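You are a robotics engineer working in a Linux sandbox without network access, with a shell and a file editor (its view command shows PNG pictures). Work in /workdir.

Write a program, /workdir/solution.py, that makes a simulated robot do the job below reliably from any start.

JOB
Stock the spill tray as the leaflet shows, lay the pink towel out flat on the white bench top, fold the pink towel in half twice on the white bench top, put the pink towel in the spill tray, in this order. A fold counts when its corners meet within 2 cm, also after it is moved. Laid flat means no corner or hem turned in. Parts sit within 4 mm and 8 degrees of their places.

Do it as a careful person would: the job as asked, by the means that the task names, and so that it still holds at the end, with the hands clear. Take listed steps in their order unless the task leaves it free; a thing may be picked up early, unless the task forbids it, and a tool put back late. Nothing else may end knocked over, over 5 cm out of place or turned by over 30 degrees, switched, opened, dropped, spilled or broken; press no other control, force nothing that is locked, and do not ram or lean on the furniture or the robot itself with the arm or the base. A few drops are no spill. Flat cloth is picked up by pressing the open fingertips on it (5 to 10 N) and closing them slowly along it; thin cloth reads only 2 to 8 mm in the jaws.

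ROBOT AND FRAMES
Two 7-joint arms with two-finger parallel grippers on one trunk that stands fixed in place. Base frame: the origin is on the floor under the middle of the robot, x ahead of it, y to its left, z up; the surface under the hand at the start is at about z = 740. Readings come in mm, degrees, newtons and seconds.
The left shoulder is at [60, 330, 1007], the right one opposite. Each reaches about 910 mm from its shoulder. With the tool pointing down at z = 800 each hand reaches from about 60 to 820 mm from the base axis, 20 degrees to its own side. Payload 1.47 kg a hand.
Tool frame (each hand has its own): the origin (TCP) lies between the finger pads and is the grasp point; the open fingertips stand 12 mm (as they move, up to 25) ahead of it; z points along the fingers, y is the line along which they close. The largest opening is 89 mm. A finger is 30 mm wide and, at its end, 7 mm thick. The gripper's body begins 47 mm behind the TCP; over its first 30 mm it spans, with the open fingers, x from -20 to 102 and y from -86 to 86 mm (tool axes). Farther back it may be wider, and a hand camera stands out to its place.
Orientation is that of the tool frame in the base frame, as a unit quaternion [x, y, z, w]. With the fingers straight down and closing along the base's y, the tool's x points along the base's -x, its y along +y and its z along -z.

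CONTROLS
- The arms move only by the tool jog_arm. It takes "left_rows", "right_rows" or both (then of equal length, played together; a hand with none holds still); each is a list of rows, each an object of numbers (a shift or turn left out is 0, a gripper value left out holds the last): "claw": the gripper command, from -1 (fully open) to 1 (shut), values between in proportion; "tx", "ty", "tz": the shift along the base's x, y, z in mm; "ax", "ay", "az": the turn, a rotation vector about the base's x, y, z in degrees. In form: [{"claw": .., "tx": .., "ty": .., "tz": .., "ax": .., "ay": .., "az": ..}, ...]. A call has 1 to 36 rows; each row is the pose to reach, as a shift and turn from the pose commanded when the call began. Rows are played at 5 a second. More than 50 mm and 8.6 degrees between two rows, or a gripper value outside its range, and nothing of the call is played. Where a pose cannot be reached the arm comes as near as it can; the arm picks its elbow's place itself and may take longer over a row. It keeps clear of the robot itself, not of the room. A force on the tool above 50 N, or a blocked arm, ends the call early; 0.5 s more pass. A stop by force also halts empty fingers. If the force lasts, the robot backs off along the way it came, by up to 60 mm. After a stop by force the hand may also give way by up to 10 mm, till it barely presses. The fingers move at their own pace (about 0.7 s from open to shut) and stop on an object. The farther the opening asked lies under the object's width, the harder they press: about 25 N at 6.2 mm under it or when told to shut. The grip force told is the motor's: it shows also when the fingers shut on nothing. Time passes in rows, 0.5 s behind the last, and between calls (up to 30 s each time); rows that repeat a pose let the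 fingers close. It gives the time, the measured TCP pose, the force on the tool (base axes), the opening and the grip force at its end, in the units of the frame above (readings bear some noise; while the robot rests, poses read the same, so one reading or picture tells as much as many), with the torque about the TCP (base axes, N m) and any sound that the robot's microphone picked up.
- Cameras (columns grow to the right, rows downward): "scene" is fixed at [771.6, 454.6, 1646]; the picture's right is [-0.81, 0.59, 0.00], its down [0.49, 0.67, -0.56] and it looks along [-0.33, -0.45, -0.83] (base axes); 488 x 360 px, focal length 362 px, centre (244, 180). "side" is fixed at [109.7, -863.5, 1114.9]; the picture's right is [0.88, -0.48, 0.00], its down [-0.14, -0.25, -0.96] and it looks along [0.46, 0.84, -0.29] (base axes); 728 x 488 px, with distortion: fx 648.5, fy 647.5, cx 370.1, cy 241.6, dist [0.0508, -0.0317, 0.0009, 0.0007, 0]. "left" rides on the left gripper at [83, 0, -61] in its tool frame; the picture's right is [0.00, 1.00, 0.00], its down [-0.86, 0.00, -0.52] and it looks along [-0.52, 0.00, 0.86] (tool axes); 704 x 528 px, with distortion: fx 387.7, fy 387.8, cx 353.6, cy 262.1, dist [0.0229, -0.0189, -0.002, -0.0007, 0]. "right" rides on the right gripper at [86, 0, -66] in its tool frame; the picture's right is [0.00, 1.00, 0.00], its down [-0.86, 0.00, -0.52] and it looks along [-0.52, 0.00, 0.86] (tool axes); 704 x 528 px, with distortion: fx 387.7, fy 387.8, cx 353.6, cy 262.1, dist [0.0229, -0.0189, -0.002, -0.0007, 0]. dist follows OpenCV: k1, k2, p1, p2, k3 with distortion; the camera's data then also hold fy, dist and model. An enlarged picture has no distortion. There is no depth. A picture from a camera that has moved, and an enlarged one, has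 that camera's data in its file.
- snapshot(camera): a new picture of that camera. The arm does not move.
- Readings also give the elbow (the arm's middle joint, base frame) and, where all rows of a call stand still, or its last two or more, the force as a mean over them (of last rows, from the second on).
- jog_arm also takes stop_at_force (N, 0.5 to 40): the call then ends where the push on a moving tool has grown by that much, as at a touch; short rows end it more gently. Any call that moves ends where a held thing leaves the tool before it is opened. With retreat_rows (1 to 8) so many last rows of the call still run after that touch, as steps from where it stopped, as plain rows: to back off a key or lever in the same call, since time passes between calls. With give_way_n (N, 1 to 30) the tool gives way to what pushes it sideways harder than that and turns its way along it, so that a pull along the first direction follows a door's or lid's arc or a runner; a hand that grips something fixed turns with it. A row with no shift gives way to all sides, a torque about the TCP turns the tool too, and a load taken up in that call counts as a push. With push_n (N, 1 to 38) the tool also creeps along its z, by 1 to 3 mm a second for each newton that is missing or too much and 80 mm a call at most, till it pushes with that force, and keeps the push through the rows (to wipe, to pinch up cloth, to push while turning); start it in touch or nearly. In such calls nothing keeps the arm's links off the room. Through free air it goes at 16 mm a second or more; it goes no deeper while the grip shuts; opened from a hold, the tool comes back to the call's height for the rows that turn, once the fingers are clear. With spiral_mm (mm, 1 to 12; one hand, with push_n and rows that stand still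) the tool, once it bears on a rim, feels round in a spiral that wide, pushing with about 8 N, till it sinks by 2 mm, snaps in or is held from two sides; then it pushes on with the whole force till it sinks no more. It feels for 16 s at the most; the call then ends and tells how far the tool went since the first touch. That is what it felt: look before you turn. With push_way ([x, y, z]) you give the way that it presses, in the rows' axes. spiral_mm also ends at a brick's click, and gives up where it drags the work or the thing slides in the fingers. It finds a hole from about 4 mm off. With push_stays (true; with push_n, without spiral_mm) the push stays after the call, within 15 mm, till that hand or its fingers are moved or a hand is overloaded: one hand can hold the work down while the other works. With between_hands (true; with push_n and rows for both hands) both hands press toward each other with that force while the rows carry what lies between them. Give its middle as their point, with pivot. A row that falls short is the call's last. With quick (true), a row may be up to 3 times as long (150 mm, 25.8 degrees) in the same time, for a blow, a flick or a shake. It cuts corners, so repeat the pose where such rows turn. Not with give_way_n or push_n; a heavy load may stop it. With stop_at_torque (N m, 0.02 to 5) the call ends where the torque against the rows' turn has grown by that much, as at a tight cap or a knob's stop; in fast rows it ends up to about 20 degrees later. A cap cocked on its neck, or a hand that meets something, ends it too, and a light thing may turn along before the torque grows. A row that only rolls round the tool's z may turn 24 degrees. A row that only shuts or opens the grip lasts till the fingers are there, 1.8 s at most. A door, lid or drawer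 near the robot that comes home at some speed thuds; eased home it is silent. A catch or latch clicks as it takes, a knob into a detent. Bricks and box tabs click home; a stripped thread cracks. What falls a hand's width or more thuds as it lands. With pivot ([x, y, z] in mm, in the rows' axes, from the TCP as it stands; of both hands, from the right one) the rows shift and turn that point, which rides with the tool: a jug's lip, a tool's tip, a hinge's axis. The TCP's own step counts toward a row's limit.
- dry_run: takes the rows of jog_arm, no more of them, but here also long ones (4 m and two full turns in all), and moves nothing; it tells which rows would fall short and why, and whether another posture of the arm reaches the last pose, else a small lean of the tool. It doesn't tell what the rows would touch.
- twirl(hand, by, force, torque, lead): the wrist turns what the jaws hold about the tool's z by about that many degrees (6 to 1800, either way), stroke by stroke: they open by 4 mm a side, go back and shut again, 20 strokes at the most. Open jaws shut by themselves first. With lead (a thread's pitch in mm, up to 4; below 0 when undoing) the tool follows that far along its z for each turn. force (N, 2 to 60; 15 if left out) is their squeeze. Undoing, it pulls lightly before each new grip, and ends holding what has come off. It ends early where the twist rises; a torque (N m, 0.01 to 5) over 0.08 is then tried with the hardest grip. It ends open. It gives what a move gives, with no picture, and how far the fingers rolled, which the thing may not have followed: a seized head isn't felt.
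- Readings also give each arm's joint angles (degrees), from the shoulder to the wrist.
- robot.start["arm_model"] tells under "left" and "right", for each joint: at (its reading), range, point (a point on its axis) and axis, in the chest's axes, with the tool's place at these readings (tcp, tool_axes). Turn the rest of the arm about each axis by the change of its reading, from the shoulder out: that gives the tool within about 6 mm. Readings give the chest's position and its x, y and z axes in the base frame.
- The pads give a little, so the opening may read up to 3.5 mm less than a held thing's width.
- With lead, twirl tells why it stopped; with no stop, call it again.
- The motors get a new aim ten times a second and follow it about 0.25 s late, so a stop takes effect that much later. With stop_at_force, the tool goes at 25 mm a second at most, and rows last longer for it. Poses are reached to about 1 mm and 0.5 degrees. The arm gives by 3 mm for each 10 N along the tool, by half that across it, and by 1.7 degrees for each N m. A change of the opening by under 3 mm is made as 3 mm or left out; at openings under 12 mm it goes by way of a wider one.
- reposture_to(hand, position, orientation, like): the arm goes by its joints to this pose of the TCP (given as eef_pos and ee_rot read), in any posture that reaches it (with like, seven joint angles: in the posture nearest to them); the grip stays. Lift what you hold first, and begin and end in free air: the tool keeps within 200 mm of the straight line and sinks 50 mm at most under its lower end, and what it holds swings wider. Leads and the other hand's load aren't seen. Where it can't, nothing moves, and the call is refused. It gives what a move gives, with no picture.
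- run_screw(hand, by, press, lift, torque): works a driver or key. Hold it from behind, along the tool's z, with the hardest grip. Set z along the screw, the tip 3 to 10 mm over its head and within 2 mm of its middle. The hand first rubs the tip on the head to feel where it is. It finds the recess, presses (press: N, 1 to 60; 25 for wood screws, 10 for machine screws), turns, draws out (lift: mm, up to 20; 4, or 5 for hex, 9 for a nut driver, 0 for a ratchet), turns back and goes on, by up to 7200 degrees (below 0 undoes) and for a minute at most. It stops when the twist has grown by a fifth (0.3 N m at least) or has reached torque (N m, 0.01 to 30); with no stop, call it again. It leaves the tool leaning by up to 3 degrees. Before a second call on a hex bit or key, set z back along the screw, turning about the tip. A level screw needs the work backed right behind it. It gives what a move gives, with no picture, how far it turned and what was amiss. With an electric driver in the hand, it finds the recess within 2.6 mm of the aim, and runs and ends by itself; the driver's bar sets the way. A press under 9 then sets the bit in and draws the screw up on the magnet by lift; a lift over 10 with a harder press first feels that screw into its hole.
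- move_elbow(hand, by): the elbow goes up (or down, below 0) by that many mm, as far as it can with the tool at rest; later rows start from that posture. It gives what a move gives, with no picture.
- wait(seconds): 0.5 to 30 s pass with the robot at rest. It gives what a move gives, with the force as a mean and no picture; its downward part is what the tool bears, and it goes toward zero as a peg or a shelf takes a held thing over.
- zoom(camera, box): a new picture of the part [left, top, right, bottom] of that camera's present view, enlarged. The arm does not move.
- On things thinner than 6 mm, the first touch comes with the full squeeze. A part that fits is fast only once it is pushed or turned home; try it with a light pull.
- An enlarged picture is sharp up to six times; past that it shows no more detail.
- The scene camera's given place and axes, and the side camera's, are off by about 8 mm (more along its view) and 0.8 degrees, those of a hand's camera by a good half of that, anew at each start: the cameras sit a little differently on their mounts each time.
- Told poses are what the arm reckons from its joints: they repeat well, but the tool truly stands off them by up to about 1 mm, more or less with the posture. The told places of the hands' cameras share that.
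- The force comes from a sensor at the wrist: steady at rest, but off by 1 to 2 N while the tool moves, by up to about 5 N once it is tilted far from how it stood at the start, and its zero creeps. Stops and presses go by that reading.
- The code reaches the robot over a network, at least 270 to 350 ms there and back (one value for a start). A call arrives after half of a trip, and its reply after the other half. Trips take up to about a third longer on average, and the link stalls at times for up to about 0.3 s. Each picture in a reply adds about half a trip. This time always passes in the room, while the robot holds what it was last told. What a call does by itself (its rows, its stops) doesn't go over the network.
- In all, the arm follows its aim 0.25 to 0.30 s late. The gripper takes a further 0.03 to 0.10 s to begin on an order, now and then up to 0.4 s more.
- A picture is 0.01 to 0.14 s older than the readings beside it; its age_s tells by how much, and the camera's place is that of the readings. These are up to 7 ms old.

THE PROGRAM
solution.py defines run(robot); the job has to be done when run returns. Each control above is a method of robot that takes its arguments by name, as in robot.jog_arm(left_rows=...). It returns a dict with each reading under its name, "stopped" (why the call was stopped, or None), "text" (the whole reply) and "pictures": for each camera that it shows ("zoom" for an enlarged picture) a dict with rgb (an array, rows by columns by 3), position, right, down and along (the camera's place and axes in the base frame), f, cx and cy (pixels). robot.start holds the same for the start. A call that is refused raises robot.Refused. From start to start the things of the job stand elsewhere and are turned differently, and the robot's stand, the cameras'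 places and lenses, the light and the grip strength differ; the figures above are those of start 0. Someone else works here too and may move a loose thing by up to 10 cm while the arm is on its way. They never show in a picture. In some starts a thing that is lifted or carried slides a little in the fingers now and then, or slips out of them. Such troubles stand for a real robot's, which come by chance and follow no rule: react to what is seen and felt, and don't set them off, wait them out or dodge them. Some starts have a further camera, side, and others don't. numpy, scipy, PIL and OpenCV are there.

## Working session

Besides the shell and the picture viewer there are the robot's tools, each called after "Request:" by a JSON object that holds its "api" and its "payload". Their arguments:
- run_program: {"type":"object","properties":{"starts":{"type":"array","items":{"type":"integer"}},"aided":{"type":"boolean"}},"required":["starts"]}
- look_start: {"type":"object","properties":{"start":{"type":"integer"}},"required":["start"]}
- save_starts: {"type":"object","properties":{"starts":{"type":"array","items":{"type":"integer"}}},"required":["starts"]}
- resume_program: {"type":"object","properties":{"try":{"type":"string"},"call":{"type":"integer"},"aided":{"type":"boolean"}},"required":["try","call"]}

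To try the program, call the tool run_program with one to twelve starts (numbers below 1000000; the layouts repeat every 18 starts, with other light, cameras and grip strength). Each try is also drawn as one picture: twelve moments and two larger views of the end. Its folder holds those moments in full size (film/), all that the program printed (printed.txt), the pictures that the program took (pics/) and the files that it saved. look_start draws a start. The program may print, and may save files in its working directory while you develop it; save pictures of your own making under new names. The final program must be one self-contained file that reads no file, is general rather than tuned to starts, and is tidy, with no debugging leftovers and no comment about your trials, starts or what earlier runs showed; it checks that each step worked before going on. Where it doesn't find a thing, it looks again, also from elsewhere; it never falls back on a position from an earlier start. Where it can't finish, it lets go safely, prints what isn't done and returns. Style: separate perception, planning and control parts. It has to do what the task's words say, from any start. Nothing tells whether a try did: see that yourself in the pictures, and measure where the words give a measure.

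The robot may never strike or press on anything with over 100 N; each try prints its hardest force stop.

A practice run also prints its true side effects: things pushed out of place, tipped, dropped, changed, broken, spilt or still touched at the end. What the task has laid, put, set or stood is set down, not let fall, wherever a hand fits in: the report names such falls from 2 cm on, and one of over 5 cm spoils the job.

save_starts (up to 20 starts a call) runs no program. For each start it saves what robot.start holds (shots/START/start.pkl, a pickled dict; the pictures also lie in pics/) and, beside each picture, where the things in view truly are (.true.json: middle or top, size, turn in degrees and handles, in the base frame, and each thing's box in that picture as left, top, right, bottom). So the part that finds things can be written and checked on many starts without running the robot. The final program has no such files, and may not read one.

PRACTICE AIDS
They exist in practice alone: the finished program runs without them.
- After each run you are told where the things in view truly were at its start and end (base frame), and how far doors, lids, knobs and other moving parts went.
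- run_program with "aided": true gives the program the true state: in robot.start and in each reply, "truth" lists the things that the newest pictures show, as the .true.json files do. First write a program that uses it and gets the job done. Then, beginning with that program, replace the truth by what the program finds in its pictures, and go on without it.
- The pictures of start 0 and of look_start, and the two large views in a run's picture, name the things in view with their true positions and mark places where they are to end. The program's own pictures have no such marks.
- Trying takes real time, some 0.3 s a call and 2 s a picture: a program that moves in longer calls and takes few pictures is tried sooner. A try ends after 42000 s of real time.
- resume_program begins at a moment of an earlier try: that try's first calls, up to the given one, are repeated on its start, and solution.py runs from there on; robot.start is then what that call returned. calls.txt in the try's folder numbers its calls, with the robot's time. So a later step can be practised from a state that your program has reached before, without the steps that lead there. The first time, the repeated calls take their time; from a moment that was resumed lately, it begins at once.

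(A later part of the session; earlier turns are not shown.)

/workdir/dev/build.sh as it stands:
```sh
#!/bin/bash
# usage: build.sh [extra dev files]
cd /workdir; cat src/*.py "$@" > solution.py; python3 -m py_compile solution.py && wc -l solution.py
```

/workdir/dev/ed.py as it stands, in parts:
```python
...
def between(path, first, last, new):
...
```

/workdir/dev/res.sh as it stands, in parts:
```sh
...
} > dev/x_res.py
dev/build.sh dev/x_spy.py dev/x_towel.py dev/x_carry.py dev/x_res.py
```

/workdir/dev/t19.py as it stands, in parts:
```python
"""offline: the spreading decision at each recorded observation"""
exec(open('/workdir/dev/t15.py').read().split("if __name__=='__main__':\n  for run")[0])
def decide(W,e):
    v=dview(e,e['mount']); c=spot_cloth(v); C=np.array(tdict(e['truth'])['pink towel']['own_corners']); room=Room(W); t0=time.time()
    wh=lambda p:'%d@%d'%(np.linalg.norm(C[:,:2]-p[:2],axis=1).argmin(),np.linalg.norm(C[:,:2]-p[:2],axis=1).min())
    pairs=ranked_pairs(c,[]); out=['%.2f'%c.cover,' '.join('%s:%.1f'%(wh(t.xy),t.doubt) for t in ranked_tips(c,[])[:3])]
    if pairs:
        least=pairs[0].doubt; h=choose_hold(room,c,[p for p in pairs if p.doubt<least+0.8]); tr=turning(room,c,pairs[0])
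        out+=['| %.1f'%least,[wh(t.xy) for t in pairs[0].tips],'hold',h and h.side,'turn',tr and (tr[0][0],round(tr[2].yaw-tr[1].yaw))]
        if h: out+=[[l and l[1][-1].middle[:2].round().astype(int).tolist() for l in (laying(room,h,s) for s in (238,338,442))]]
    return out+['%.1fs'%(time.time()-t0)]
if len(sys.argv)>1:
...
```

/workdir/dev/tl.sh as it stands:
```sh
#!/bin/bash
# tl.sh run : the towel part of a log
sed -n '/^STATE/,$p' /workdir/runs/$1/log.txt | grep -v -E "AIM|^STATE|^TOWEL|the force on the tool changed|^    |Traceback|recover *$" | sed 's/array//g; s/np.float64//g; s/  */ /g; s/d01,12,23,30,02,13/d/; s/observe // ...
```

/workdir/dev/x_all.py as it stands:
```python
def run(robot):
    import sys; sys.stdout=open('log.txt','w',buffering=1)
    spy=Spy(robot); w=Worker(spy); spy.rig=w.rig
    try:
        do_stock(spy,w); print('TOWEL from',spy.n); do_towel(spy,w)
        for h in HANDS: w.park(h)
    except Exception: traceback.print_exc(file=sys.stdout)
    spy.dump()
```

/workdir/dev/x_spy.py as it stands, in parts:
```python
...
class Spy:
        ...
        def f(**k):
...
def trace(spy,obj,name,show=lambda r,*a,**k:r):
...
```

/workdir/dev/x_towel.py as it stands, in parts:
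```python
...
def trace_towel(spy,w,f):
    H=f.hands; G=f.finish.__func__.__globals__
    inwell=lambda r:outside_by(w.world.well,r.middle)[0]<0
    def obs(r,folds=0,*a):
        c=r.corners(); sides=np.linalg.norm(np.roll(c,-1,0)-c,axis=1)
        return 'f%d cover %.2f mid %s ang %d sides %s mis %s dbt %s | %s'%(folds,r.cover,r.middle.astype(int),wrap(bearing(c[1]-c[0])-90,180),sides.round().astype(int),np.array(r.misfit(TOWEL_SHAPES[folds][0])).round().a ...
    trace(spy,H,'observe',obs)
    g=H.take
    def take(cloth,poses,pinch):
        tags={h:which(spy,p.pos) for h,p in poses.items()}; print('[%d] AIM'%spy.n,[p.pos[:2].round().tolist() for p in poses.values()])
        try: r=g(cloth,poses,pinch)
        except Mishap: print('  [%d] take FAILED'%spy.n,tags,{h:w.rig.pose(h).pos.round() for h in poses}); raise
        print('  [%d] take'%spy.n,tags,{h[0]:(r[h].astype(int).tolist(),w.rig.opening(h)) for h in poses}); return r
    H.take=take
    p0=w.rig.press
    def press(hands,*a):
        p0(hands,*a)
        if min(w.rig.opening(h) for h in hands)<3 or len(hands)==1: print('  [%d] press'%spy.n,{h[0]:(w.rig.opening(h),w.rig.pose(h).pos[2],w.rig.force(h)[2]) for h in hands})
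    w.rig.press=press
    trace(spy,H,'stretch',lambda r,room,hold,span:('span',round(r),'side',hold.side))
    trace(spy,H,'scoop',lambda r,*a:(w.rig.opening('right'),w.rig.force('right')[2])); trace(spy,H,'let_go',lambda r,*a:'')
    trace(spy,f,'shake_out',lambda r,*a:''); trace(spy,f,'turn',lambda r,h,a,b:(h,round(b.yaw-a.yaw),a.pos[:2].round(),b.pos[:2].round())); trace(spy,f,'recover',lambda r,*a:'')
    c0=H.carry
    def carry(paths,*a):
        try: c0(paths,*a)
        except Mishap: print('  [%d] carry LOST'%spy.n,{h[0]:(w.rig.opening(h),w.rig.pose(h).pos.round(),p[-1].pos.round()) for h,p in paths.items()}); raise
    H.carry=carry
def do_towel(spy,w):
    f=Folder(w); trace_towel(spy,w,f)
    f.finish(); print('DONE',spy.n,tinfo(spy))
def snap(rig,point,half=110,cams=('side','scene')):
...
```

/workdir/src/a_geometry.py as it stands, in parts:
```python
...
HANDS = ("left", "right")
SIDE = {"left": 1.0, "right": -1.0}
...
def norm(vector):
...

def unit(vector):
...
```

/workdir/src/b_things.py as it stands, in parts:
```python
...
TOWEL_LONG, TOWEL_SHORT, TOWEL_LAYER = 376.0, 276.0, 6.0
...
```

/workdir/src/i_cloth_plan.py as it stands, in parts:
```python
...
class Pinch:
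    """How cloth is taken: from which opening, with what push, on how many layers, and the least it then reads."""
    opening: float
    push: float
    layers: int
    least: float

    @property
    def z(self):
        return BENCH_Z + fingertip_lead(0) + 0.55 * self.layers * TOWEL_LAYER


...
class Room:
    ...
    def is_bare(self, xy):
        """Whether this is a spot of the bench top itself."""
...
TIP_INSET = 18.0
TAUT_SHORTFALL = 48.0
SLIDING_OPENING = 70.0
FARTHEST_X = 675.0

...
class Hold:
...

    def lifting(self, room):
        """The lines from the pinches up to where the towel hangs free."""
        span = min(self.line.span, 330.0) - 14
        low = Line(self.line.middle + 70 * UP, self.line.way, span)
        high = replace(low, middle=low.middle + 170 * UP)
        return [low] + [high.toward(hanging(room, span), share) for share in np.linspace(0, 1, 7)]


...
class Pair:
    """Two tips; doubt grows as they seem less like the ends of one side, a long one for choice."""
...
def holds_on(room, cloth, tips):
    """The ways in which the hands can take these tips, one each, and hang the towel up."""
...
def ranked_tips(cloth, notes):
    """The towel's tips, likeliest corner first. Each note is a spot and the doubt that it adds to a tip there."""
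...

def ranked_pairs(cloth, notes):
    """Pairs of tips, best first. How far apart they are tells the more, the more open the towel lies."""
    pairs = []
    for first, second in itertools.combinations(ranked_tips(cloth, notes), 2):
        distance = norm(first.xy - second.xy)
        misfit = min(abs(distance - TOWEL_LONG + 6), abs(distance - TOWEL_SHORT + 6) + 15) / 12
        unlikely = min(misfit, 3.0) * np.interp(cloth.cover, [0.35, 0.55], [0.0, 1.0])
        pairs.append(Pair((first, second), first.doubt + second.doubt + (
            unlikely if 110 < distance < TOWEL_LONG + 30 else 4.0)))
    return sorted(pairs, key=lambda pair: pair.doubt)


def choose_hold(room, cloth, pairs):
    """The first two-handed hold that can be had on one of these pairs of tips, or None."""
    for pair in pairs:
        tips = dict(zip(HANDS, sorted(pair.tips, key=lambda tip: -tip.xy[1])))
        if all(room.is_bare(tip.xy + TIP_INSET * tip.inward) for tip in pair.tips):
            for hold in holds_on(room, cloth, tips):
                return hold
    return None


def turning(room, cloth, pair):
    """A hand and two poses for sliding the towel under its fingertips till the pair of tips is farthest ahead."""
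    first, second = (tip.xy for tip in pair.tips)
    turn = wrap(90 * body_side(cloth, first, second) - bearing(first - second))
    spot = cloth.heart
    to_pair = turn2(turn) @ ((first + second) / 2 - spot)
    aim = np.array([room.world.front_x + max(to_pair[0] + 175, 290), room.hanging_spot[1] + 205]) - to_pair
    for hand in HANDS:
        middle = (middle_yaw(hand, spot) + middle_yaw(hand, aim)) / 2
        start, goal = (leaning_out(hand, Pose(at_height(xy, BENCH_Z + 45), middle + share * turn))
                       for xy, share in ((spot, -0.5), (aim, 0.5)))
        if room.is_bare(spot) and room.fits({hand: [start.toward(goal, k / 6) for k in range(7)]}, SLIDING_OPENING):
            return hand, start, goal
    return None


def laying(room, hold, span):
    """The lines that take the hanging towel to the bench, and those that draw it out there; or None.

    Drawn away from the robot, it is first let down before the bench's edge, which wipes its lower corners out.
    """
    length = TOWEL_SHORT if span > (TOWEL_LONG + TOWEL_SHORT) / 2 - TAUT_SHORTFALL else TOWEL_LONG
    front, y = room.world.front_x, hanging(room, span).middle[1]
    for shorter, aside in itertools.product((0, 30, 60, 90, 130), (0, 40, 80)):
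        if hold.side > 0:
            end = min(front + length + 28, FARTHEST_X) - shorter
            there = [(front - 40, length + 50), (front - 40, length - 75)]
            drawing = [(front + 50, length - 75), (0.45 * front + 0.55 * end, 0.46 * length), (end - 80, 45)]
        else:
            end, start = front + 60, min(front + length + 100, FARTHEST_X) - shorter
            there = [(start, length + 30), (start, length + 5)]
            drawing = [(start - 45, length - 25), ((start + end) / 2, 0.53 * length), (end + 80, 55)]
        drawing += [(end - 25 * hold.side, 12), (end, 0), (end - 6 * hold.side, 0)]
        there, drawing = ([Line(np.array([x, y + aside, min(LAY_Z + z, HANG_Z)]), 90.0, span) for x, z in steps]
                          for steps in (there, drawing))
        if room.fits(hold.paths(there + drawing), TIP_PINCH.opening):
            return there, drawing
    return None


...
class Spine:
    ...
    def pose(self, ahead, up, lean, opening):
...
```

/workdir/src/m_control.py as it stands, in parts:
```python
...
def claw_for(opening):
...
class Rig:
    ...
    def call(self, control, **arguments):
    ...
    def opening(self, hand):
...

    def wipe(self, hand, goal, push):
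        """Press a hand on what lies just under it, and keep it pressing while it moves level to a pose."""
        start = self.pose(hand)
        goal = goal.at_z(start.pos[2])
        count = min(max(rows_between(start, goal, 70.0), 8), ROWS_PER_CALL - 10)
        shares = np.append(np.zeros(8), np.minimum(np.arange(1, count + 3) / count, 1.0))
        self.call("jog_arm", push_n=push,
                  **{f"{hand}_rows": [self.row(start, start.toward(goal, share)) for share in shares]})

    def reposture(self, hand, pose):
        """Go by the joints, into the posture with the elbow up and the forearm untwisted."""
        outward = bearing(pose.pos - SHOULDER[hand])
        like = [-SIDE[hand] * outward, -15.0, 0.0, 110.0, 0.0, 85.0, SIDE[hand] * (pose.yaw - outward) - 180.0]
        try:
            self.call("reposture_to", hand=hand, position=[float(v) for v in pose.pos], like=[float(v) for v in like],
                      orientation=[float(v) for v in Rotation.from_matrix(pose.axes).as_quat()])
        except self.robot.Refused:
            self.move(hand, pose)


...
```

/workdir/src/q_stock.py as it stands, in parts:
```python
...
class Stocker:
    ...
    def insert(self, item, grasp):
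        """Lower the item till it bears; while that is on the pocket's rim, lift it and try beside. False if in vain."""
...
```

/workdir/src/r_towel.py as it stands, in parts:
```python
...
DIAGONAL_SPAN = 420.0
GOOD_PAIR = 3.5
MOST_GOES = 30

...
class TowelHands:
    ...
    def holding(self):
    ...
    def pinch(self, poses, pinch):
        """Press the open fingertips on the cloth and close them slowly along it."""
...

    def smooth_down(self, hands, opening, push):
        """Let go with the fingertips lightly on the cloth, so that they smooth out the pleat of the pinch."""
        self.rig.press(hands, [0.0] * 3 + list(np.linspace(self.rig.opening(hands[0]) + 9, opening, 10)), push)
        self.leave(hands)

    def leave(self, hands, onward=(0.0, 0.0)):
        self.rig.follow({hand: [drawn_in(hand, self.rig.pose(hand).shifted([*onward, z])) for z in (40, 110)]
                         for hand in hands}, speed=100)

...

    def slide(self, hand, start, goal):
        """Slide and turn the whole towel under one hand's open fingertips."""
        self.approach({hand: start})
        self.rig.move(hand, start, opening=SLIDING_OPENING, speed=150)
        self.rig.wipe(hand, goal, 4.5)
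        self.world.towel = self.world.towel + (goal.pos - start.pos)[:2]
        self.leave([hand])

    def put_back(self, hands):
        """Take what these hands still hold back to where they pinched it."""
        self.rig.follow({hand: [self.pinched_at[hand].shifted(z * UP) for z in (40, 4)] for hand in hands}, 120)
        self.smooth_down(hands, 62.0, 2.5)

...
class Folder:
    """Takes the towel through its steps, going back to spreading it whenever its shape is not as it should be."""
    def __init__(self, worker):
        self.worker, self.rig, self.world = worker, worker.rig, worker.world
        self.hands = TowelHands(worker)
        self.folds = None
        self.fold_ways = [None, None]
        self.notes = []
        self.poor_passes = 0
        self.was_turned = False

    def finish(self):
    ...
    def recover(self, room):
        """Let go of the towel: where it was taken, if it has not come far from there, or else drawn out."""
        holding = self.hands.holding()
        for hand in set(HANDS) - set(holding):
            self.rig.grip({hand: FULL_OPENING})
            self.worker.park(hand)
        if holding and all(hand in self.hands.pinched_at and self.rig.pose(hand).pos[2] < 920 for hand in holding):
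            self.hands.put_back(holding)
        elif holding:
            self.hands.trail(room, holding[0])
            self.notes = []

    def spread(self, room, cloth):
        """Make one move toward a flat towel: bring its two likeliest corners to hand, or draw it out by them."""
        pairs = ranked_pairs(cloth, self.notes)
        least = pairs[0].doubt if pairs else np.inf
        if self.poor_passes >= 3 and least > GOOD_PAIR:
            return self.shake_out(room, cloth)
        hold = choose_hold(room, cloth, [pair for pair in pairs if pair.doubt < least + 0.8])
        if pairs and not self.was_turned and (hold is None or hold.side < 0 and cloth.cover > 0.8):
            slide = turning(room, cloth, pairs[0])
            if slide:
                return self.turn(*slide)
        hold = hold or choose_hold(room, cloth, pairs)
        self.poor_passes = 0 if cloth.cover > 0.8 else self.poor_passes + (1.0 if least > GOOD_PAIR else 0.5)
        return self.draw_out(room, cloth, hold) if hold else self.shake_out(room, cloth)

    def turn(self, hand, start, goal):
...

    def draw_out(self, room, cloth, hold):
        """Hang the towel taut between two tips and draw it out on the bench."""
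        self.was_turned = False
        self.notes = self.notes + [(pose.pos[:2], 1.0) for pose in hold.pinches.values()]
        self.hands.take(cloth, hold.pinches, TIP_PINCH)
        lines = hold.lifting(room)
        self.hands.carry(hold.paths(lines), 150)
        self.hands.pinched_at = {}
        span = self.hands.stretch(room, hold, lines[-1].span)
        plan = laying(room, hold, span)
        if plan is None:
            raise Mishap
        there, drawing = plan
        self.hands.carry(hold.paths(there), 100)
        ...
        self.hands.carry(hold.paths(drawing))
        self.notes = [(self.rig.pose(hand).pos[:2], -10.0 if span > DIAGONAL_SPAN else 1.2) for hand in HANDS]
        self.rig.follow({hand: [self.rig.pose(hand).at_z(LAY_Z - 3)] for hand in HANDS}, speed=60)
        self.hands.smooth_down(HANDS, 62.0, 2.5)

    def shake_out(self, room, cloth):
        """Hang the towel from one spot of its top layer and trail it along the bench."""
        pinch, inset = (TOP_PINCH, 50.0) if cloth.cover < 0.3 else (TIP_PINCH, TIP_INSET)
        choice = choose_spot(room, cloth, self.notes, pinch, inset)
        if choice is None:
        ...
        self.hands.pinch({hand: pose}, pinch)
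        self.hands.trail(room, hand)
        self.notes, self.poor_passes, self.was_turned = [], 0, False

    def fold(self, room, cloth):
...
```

View /workdir/view/a.png

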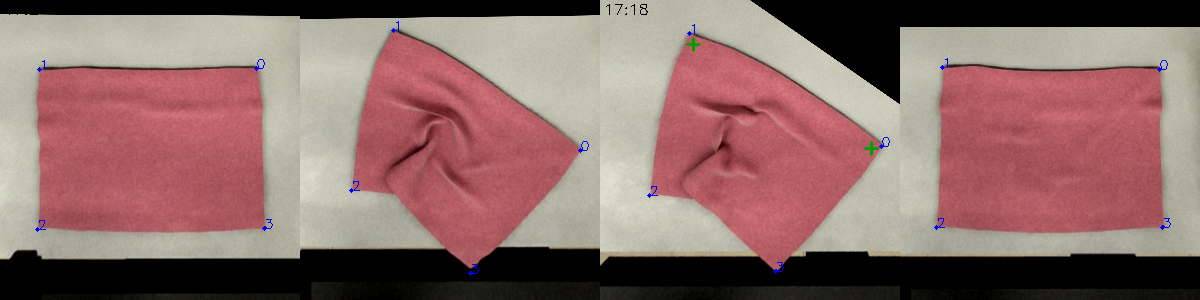

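```bash
cd /workdir && python - <<'E'
import sys; sys.path.insert(0,'/workdir/dev'); from ed import *
F='src/i_cloth_plan.py'
between(F,'def turning','def laying','')
sub(F,'SLIDING_OPENING = 70.0\n','')
between('src/e_cloth.py','    @property\n    def heart','    @property\n    def cover','')
between('src/m_control.py','    def wipe','    def reposture(','')
between('src/m_control.py','    def press','    def reposture(','''    def press(self, hands, openings, push, drifts=None):
        """Keep these hands pushing along their fingers while they go through the openings.
        A hand's drift is its level shift for each millimetre that it has opened."""
        def row(hand, opening):
            shift = max(opening - self.opening(hand), 0.0) * drifts[hand] if drifts else np.zeros(2)
            return {"claw": claw_for(opening), "tx": float(shift[0]), "ty": float(shift[1])}

        self.call("jog_arm", push_n=push, **{f"{hand}_rows": [row(hand, step) for step in openings] for hand in hands})

''')
between(F,'def ranked_pairs','def laying','''def ranked_pairs(cloth, notes):
    """Pairs of tips, best first. How far apart they are tells the more, the more open the towel lies."""
    short_side = np.interp(cloth.cover, [0.7, 0.9], [1.5, 6.0])
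    pairs = []
    for first, second in itertools.combinations(ranked_tips(cloth, notes), 2):
        distance = norm(first.xy - second.xy)
        misfit = min(abs(distance - TOWEL_LONG + 6) / 14, abs(distance - TOWEL_SHORT + 6) / 14 + short_side,
                     short_side + 1.5) * np.interp(cloth.cover, [0.35, 0.5], [0.0, 1.0])
        pairs.append(Pair((first, second), first.doubt + second.doubt + (misfit if distance < TOWEL_LONG + 25 else 3.0)))
    return sorted(pairs, key=lambda pair: pair.doubt)


def choose_hold(room, cloth, notes):
    """The best two-handed hold on two likely corners, or None."""
    for pair in ranked_pairs(cloth, notes):
        if pair.doubt < np.interp(cloth.cover, [0.6, 0.8], [4.8, 8.5]) and all(
                room.is_bare(tip.xy + TIP_INSET * tip.inward) for tip in pair.tips):
            tips = sorted(pair.tips, key=lambda tip: -tip.xy[1])
            for order in (tips, tips[::-1]):
                for hold in holds_on(room, cloth, dict(zip(HANDS, order))):
                    return hold
    return None


''')
sub(F,'''    def lifting(self, room):''','''    def outward(self, hand):
        """The way that a hand's corner points when the towel is laid down."""
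        return unit([self.side, SIDE[hand]])

    def lifting(self, room):''')
F='src/r_towel.py'
between(F,'    def slide(','    def put_back','')
between(F,'    def smooth_down','    def leave','''    def smooth_down(self, hands, drifts=None):
        """Let go with the fingertips lightly on the cloth, so that they smooth out the pleat of the pinch."""
        self.rig.press(hands, [0.0] * 3 + list(np.linspace(14.0, 62.0, 10)), 2.5, drifts)
        self.leave(hands)

''')
sub(F,"self.smooth_down(hands, 62.0, 2.5)","self.smooth_down(hands)")
sub(F,"        self.poor_passes = 0\n        self.was_turned = False\n","        self.poor_passes = 0\n        self.trailed_from = None\n")
sub(F,'''            self.hands.trail(room, holding[0])
            self.notes = []
''','''            self.trail(room, holding[0])
''')
between(F,'    def spread(self','    def draw_out','''    def spread(self, room, cloth):
        """Make one move toward a flat towel. Trailed by a corner, it shows the opposite one; hung by those two,
        it shows the others; and hung by a long side, it can be laid flat."""
        if self.trailed_from is not None:
            tail = max(cloth.outline, key=lambda xy: norm(xy - self.trailed_from))
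            self.notes = [(tail, SURE), (self.trailed_from, SURE if norm(tail - self.trailed_from) > 360 else 3.0)]
            self.trailed_from = None
        hold = choose_hold(room, cloth, self.notes) if self.poor_passes < 4 else None
        if hold is None:
            self.shake_out(room, cloth)
        else:
            self.poor_passes += 1.0 if cloth.cover < 0.85 else 0.5
            self.draw_out(room, cloth, hold)

''')
sub(F,"        self.was_turned = False\n        self.notes = self.notes + [(pose","        self.notes = self.notes + [(pose")
sub(F,"        plan = laying(room, hold, span)\n","        if span > DIAGONAL_SPAN:\n            hold = replace(hold, side=-1.0)\n        plan = laying(room, hold, span)\n")
sub(F,"-10.0 if span","SURE if span")
sub(F,"self.hands.smooth_down(HANDS, 62.0, 2.5)","self.hands.smooth_down(HANDS, {hand: 0.4 * hold.outward(hand) for hand in HANDS})")
sub(F,'''        self.hands.trail(room, hand)
        self.notes, self.poor_passes, self.was_turned = [], 0, False
''','''        self.trail(room, hand)

    def trail(self, room, hand):
        self.hands.trail(room, hand)
        self.trailed_from, self.poor_passes = self.rig.pose(hand).pos[:2], 0
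''')
sub(F,"GOOD_PAIR = 3.5\n","SURE = -10.0\n")
sub(F,"cloth.cover < 0.3 else","cloth.cover < 0.27 else")
sub('dev/x_towel.py'," trace(spy,f,'turn',lambda r,h,a,b:(h,round(b.yaw-a.yaw),a.pos[:2].round(),b.pos[:2].round()));","")
s=open('dev/t19.py').read(); i=s.index("        least=pairs"); j=s.index("    return out+")
s=s[:i]+"        h=choose_hold(room,c,[]); out+=['| %.1f'%pairs[0].doubt,[wh(t.xy) for t in pairs[0].tips],'hold',h and ([wh(p.pos) for p in h.pinches.values()],h.side,round(h.line.way),round(h.line.span))]\n"+s[j:]; open('dev/t19.py','w').write(s)
E
dev/build.sh; python dev/t19.py | sed "s/'//g" | cut -d'|' -f2 | cut -c1-130;  python dev/t19.py 045_start17 | sed "s/'//g" | cut -c1-130
dev/res.sh 044_start17 "H=f.hands; room=Room(w.world)
c=H.observe(0); f.notes=[([270,-30],3)]; f.spread(room,c); H.observe(0)"
```

```text
2322 solution.py
 2.5 [2@1, 1@1] hold None 0.0s
 2.4 [2@4, 3@87] hold None 0.0s
 5.3 [3@3, 1@1] hold None 0.0s
 4.5 [2@0, 1@1] hold None 0.0s
 5.1 [2@27, 1@0] hold None 0.0s
 4.6 [2@2, 1@2] hold None 0.0s
 3.6 [2@1, 1@1] hold None 0.0s
 5.7 [2@2, 1@0] hold None 0.0s
 2.5 [2@3, 3@80] hold None 0.0s
 3.5 [2@0, 1@1] hold None 0.0s
 3.4 [2@2, 3@1] hold ([3@19, 2@16], -1.0, 70, 239) 0.1s
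 3.2 [2@2, 1@3] hold None 0.0s
 3.7 [2@1, 3@0] hold None 0.0s
 4.9 [2@4, 3@3] hold None 0.0s
 4.1 [2@2, 1@1] hold ([3@17, 2@18], -1.0, 75, 254) 0.1s
 2.6 [2@2, 1@3] hold None 0.0s
 8.0 [1@3, 2@21] hold None 0.0s
41 0.31 1@1:1.9 1@134:4.5 0@7:4.8 | 6.4 [1@1, 1@134] hold None 0.0s
63 0.45 1@91:2.6 0@2:3.0 3@20:4.4 | 7.7 [1@91, 0@2] hold None 0.0s
92 0.40 3@1:3.2 0@9:4.1 2@73:5.4 | 8.1 [3@1, 0@9] hold None 0.0s
109 0.35 3@67:2.0 0@72:2.2 1@2:4.9 | 4.3 [3@67, 0@72] hold None 0.0s
130 0.52 3@33:0.7 1@63:3.2 2@102:3.7 | 6.2 [3@33, 0@23] hold None 0.0s
151 0.79 3@39:0.3 0@26:0.4 2@48:1.3 | 4.7 [0@26, 2@48] hold ([0@18, 2@33], -1.0, 100, 371) 0.1s
170 0.95 3@1:1.5 0@1:1.7 1@1:1.8 | 4.0 [0@1, 1@1] hold ([0@16, 1@16], 1.0, 60, 350) 0.1s
193 0.45 2@1:1.3 0@13:3.3 2@64:4.4 | 7.6 [2@1, 0@13] hold None 0.0s
210 0.41 1@46:2.2 0@131:2.2 3@1:2.4 | 5.3 [1@46, 0@131] hold None 0.0s
241 0.50 3@129:1.7 2@2:2.7 3@18:6.2 | 7.5 [3@129, 2@2] hold None 0.0s
265 0.59 2@0:1.1 3@132:1.3 1@0:1.4 | 4.9 [3@132, 1@0] hold None 0.0s
293 0.63 1@1:0.7 2@1:1.4 0@109:3.4 | 3.8 [1@1, 2@1] hold None 0.0s
321 0.74 1@0:0.7 2@2:1.0 3@122:2.2 | 4.1 [1@0, 2@2] hold ([2@18, 3@106], -1.0, 89, 364) 0.1s
349 0.79 1@0:0.6 2@2:0.7 3@123:5.5 | 5.0 [1@0, 2@2] hold ([2@17, 3@107], -1.0, 125, 358) 0.1s
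373 0.69 3@2:1.6 1@12:3.5 0@3:3.5 | 7.1 [3@2, 0@3] hold None 0.0s
382 0.69 0@2:1.2 3@1:2.0 1@5:2.4 | 4.1 [0@2, 1@5] hold ([0@16, 3@16], 1.0, 47, 242) 0.1s
399 0.35 2@4:1.1 0@15:7.2 2@44:7.5 | 8.7 [2@4, 2@44] hold None 0.0s
433 0.56 1@1:1.1 3@2:2.4 2@7:3.6 | 6.2 [1@1, 2@7] hold None 0.0s
452 0.96 0@2:0.7 2@2:1.0 1@5:1.0 | 2.0 [0@2, 1@5] hold ([0@20, 2@15], 1.0, 110, 416) 0.3s
486 0.57 0@1:2.9 1@2:3.1 2@7:3.5 | 7.1 [0@1, 1@2] hold None 0.0s
495 0.57 1@2:2.4 0@1:3.0 2@5:3.4 | 6.6 [1@2, 0@1] hold None 0.0s
504 0.57 1@2:1.9 0@1:3.1 2@6:3.4 | 6.4 [1@2, 0@1] hold None 0.0s
2451 solution.py
```

Request:
{"api": "resume_program", "payload": {"try": "044_start17", "call": 336, "aided": true}}

```text
start 17: the program ran to its end; ended at 765 s after 22 calls; force stops 0; side effects: none; picture: runs/047_start17/film.png
truly, at the start (base frame, mm): spill tray middle [438.0, -263.0, 756.0], turned -85.0 degrees; disinfectant bottle middle [719.0, 172.0, 796.0], turned 117.0 degrees; absorbent shaker middle [451.0, 370.0, 785.0], turned 145.0 degrees; glove pack middle [488.0, 143.0, 782.0], turned -14.0 degrees; waste bag roll middle [466.0, 234.0, 787.0], turned -75.0 degrees; wipe pack middle [340.0, 345.0, 777.0], turned -148.0 degrees; pink towel middle [379.0, 37.0, 760.0], its own corners [[403.0, 72.0, 743.0], [453.0, -55.0, 743.0], [284.0, -71.0, 743.0], [380.0, 94.0, 794.0]], 30% lying open; white bench top top [578.0, -80.0, 740.0], turned -90.0 degrees; spill tray top [404.0, -267.0, 744.0], turned -85.0 degrees; leaflet middle [728.0, -194.0, 873.0], turned -97.0 degrees
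truly, at the end (base frame, mm): spill tray middle [438.0, -263.0, 756.0], turned -85.0 degrees; disinfectant bottle middle [527.0, -158.0, 800.0], turned -28.0 degrees; absorbent shaker middle [533.0, -212.0, 789.0], turned -14.0 degrees; glove pack middle [537.0, -263.0, 786.0], turned -85.0 degrees; waste bag roll middle [540.0, -304.0, 791.0], turned 126.0 degrees; wipe pack middle [546.0, -351.0, 781.0], turned 5.0 degrees; pink towel middle [404.0, 135.0, 743.0], its own corners [[546.0, -52.0, 743.0], [543.0, 321.0, 743.0], [268.0, 323.0, 743.0], [273.0, -55.0, 745.0]], 100% lying open; white bench top top [578.0, -80.0, 740.0], turned -90.0 degrees; spill tray top [404.0, -267.0, 744.0], turned -85.0 degrees
```

```bash
cd /workdir && W=200 dev/tl.sh 047_start17; python dev/obs.py 2 047_start17
```

```text
 [2 t714] f0 cover 0.98 mid [405 154] ang 0 sides [377 269 363 263] mis [13 7 8] dbt 2.0 | open 0.98 top 749 z[1, 0, 0, 3] d [363, 266, 379, 267, 453, 460]
 [9] take {'left': '1@19', 'right': '0@17'} {'l': ([1, -1], 4.0), 'r': ([-2, 2], 4.8)}
 [12 t739] stretch ('span', 328, 'side', 1.0)
 [22 t764] f0 cover 1.01 mid [404 133] ang 0 sides [377 274 374 274] mis [2 9 1] dbt 2.2 | open 1.00 top 747 z[0, 0, 0, 2] d [373, 275, 378, 273, 466, 462]
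DONE 22 open 1.00 top 747 z[0, 0, 0, 2] d [373, 275, 378, 273, 466, 462]
REAL 186 {'jog_arm': 175, 'snapshot': 4, 'reposture_to': 6} 4 pics
```

View /workdir/view/a.png

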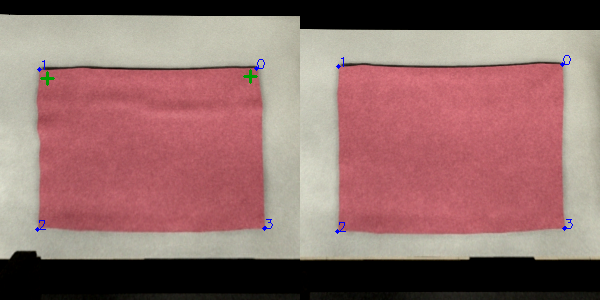

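```bash
cd /workdir && python - <<'E'
import sys; sys.path.insert(0,'/workdir/dev'); from ed import *
sub('dev/x_towel.py',"    f=Folder(w); trace_towel(spy,w,f)\n    f.finish();","""    f=Folder(w); trace_towel(spy,w,f); G=f.finish.__func__.__globals__; G['MOST_GOES']=15
    p0=f.put_in_tray
    def put(*a):
        r=p0(*a)
        if r: f.spread=lambda *a:1/0
        return r
    f.put_in_tray=put
    f.finish();""")
E
dev/build.sh dev/x_spy.py dev/x_towel.py dev/x_all.py
```

```text
2450 solution.py
```

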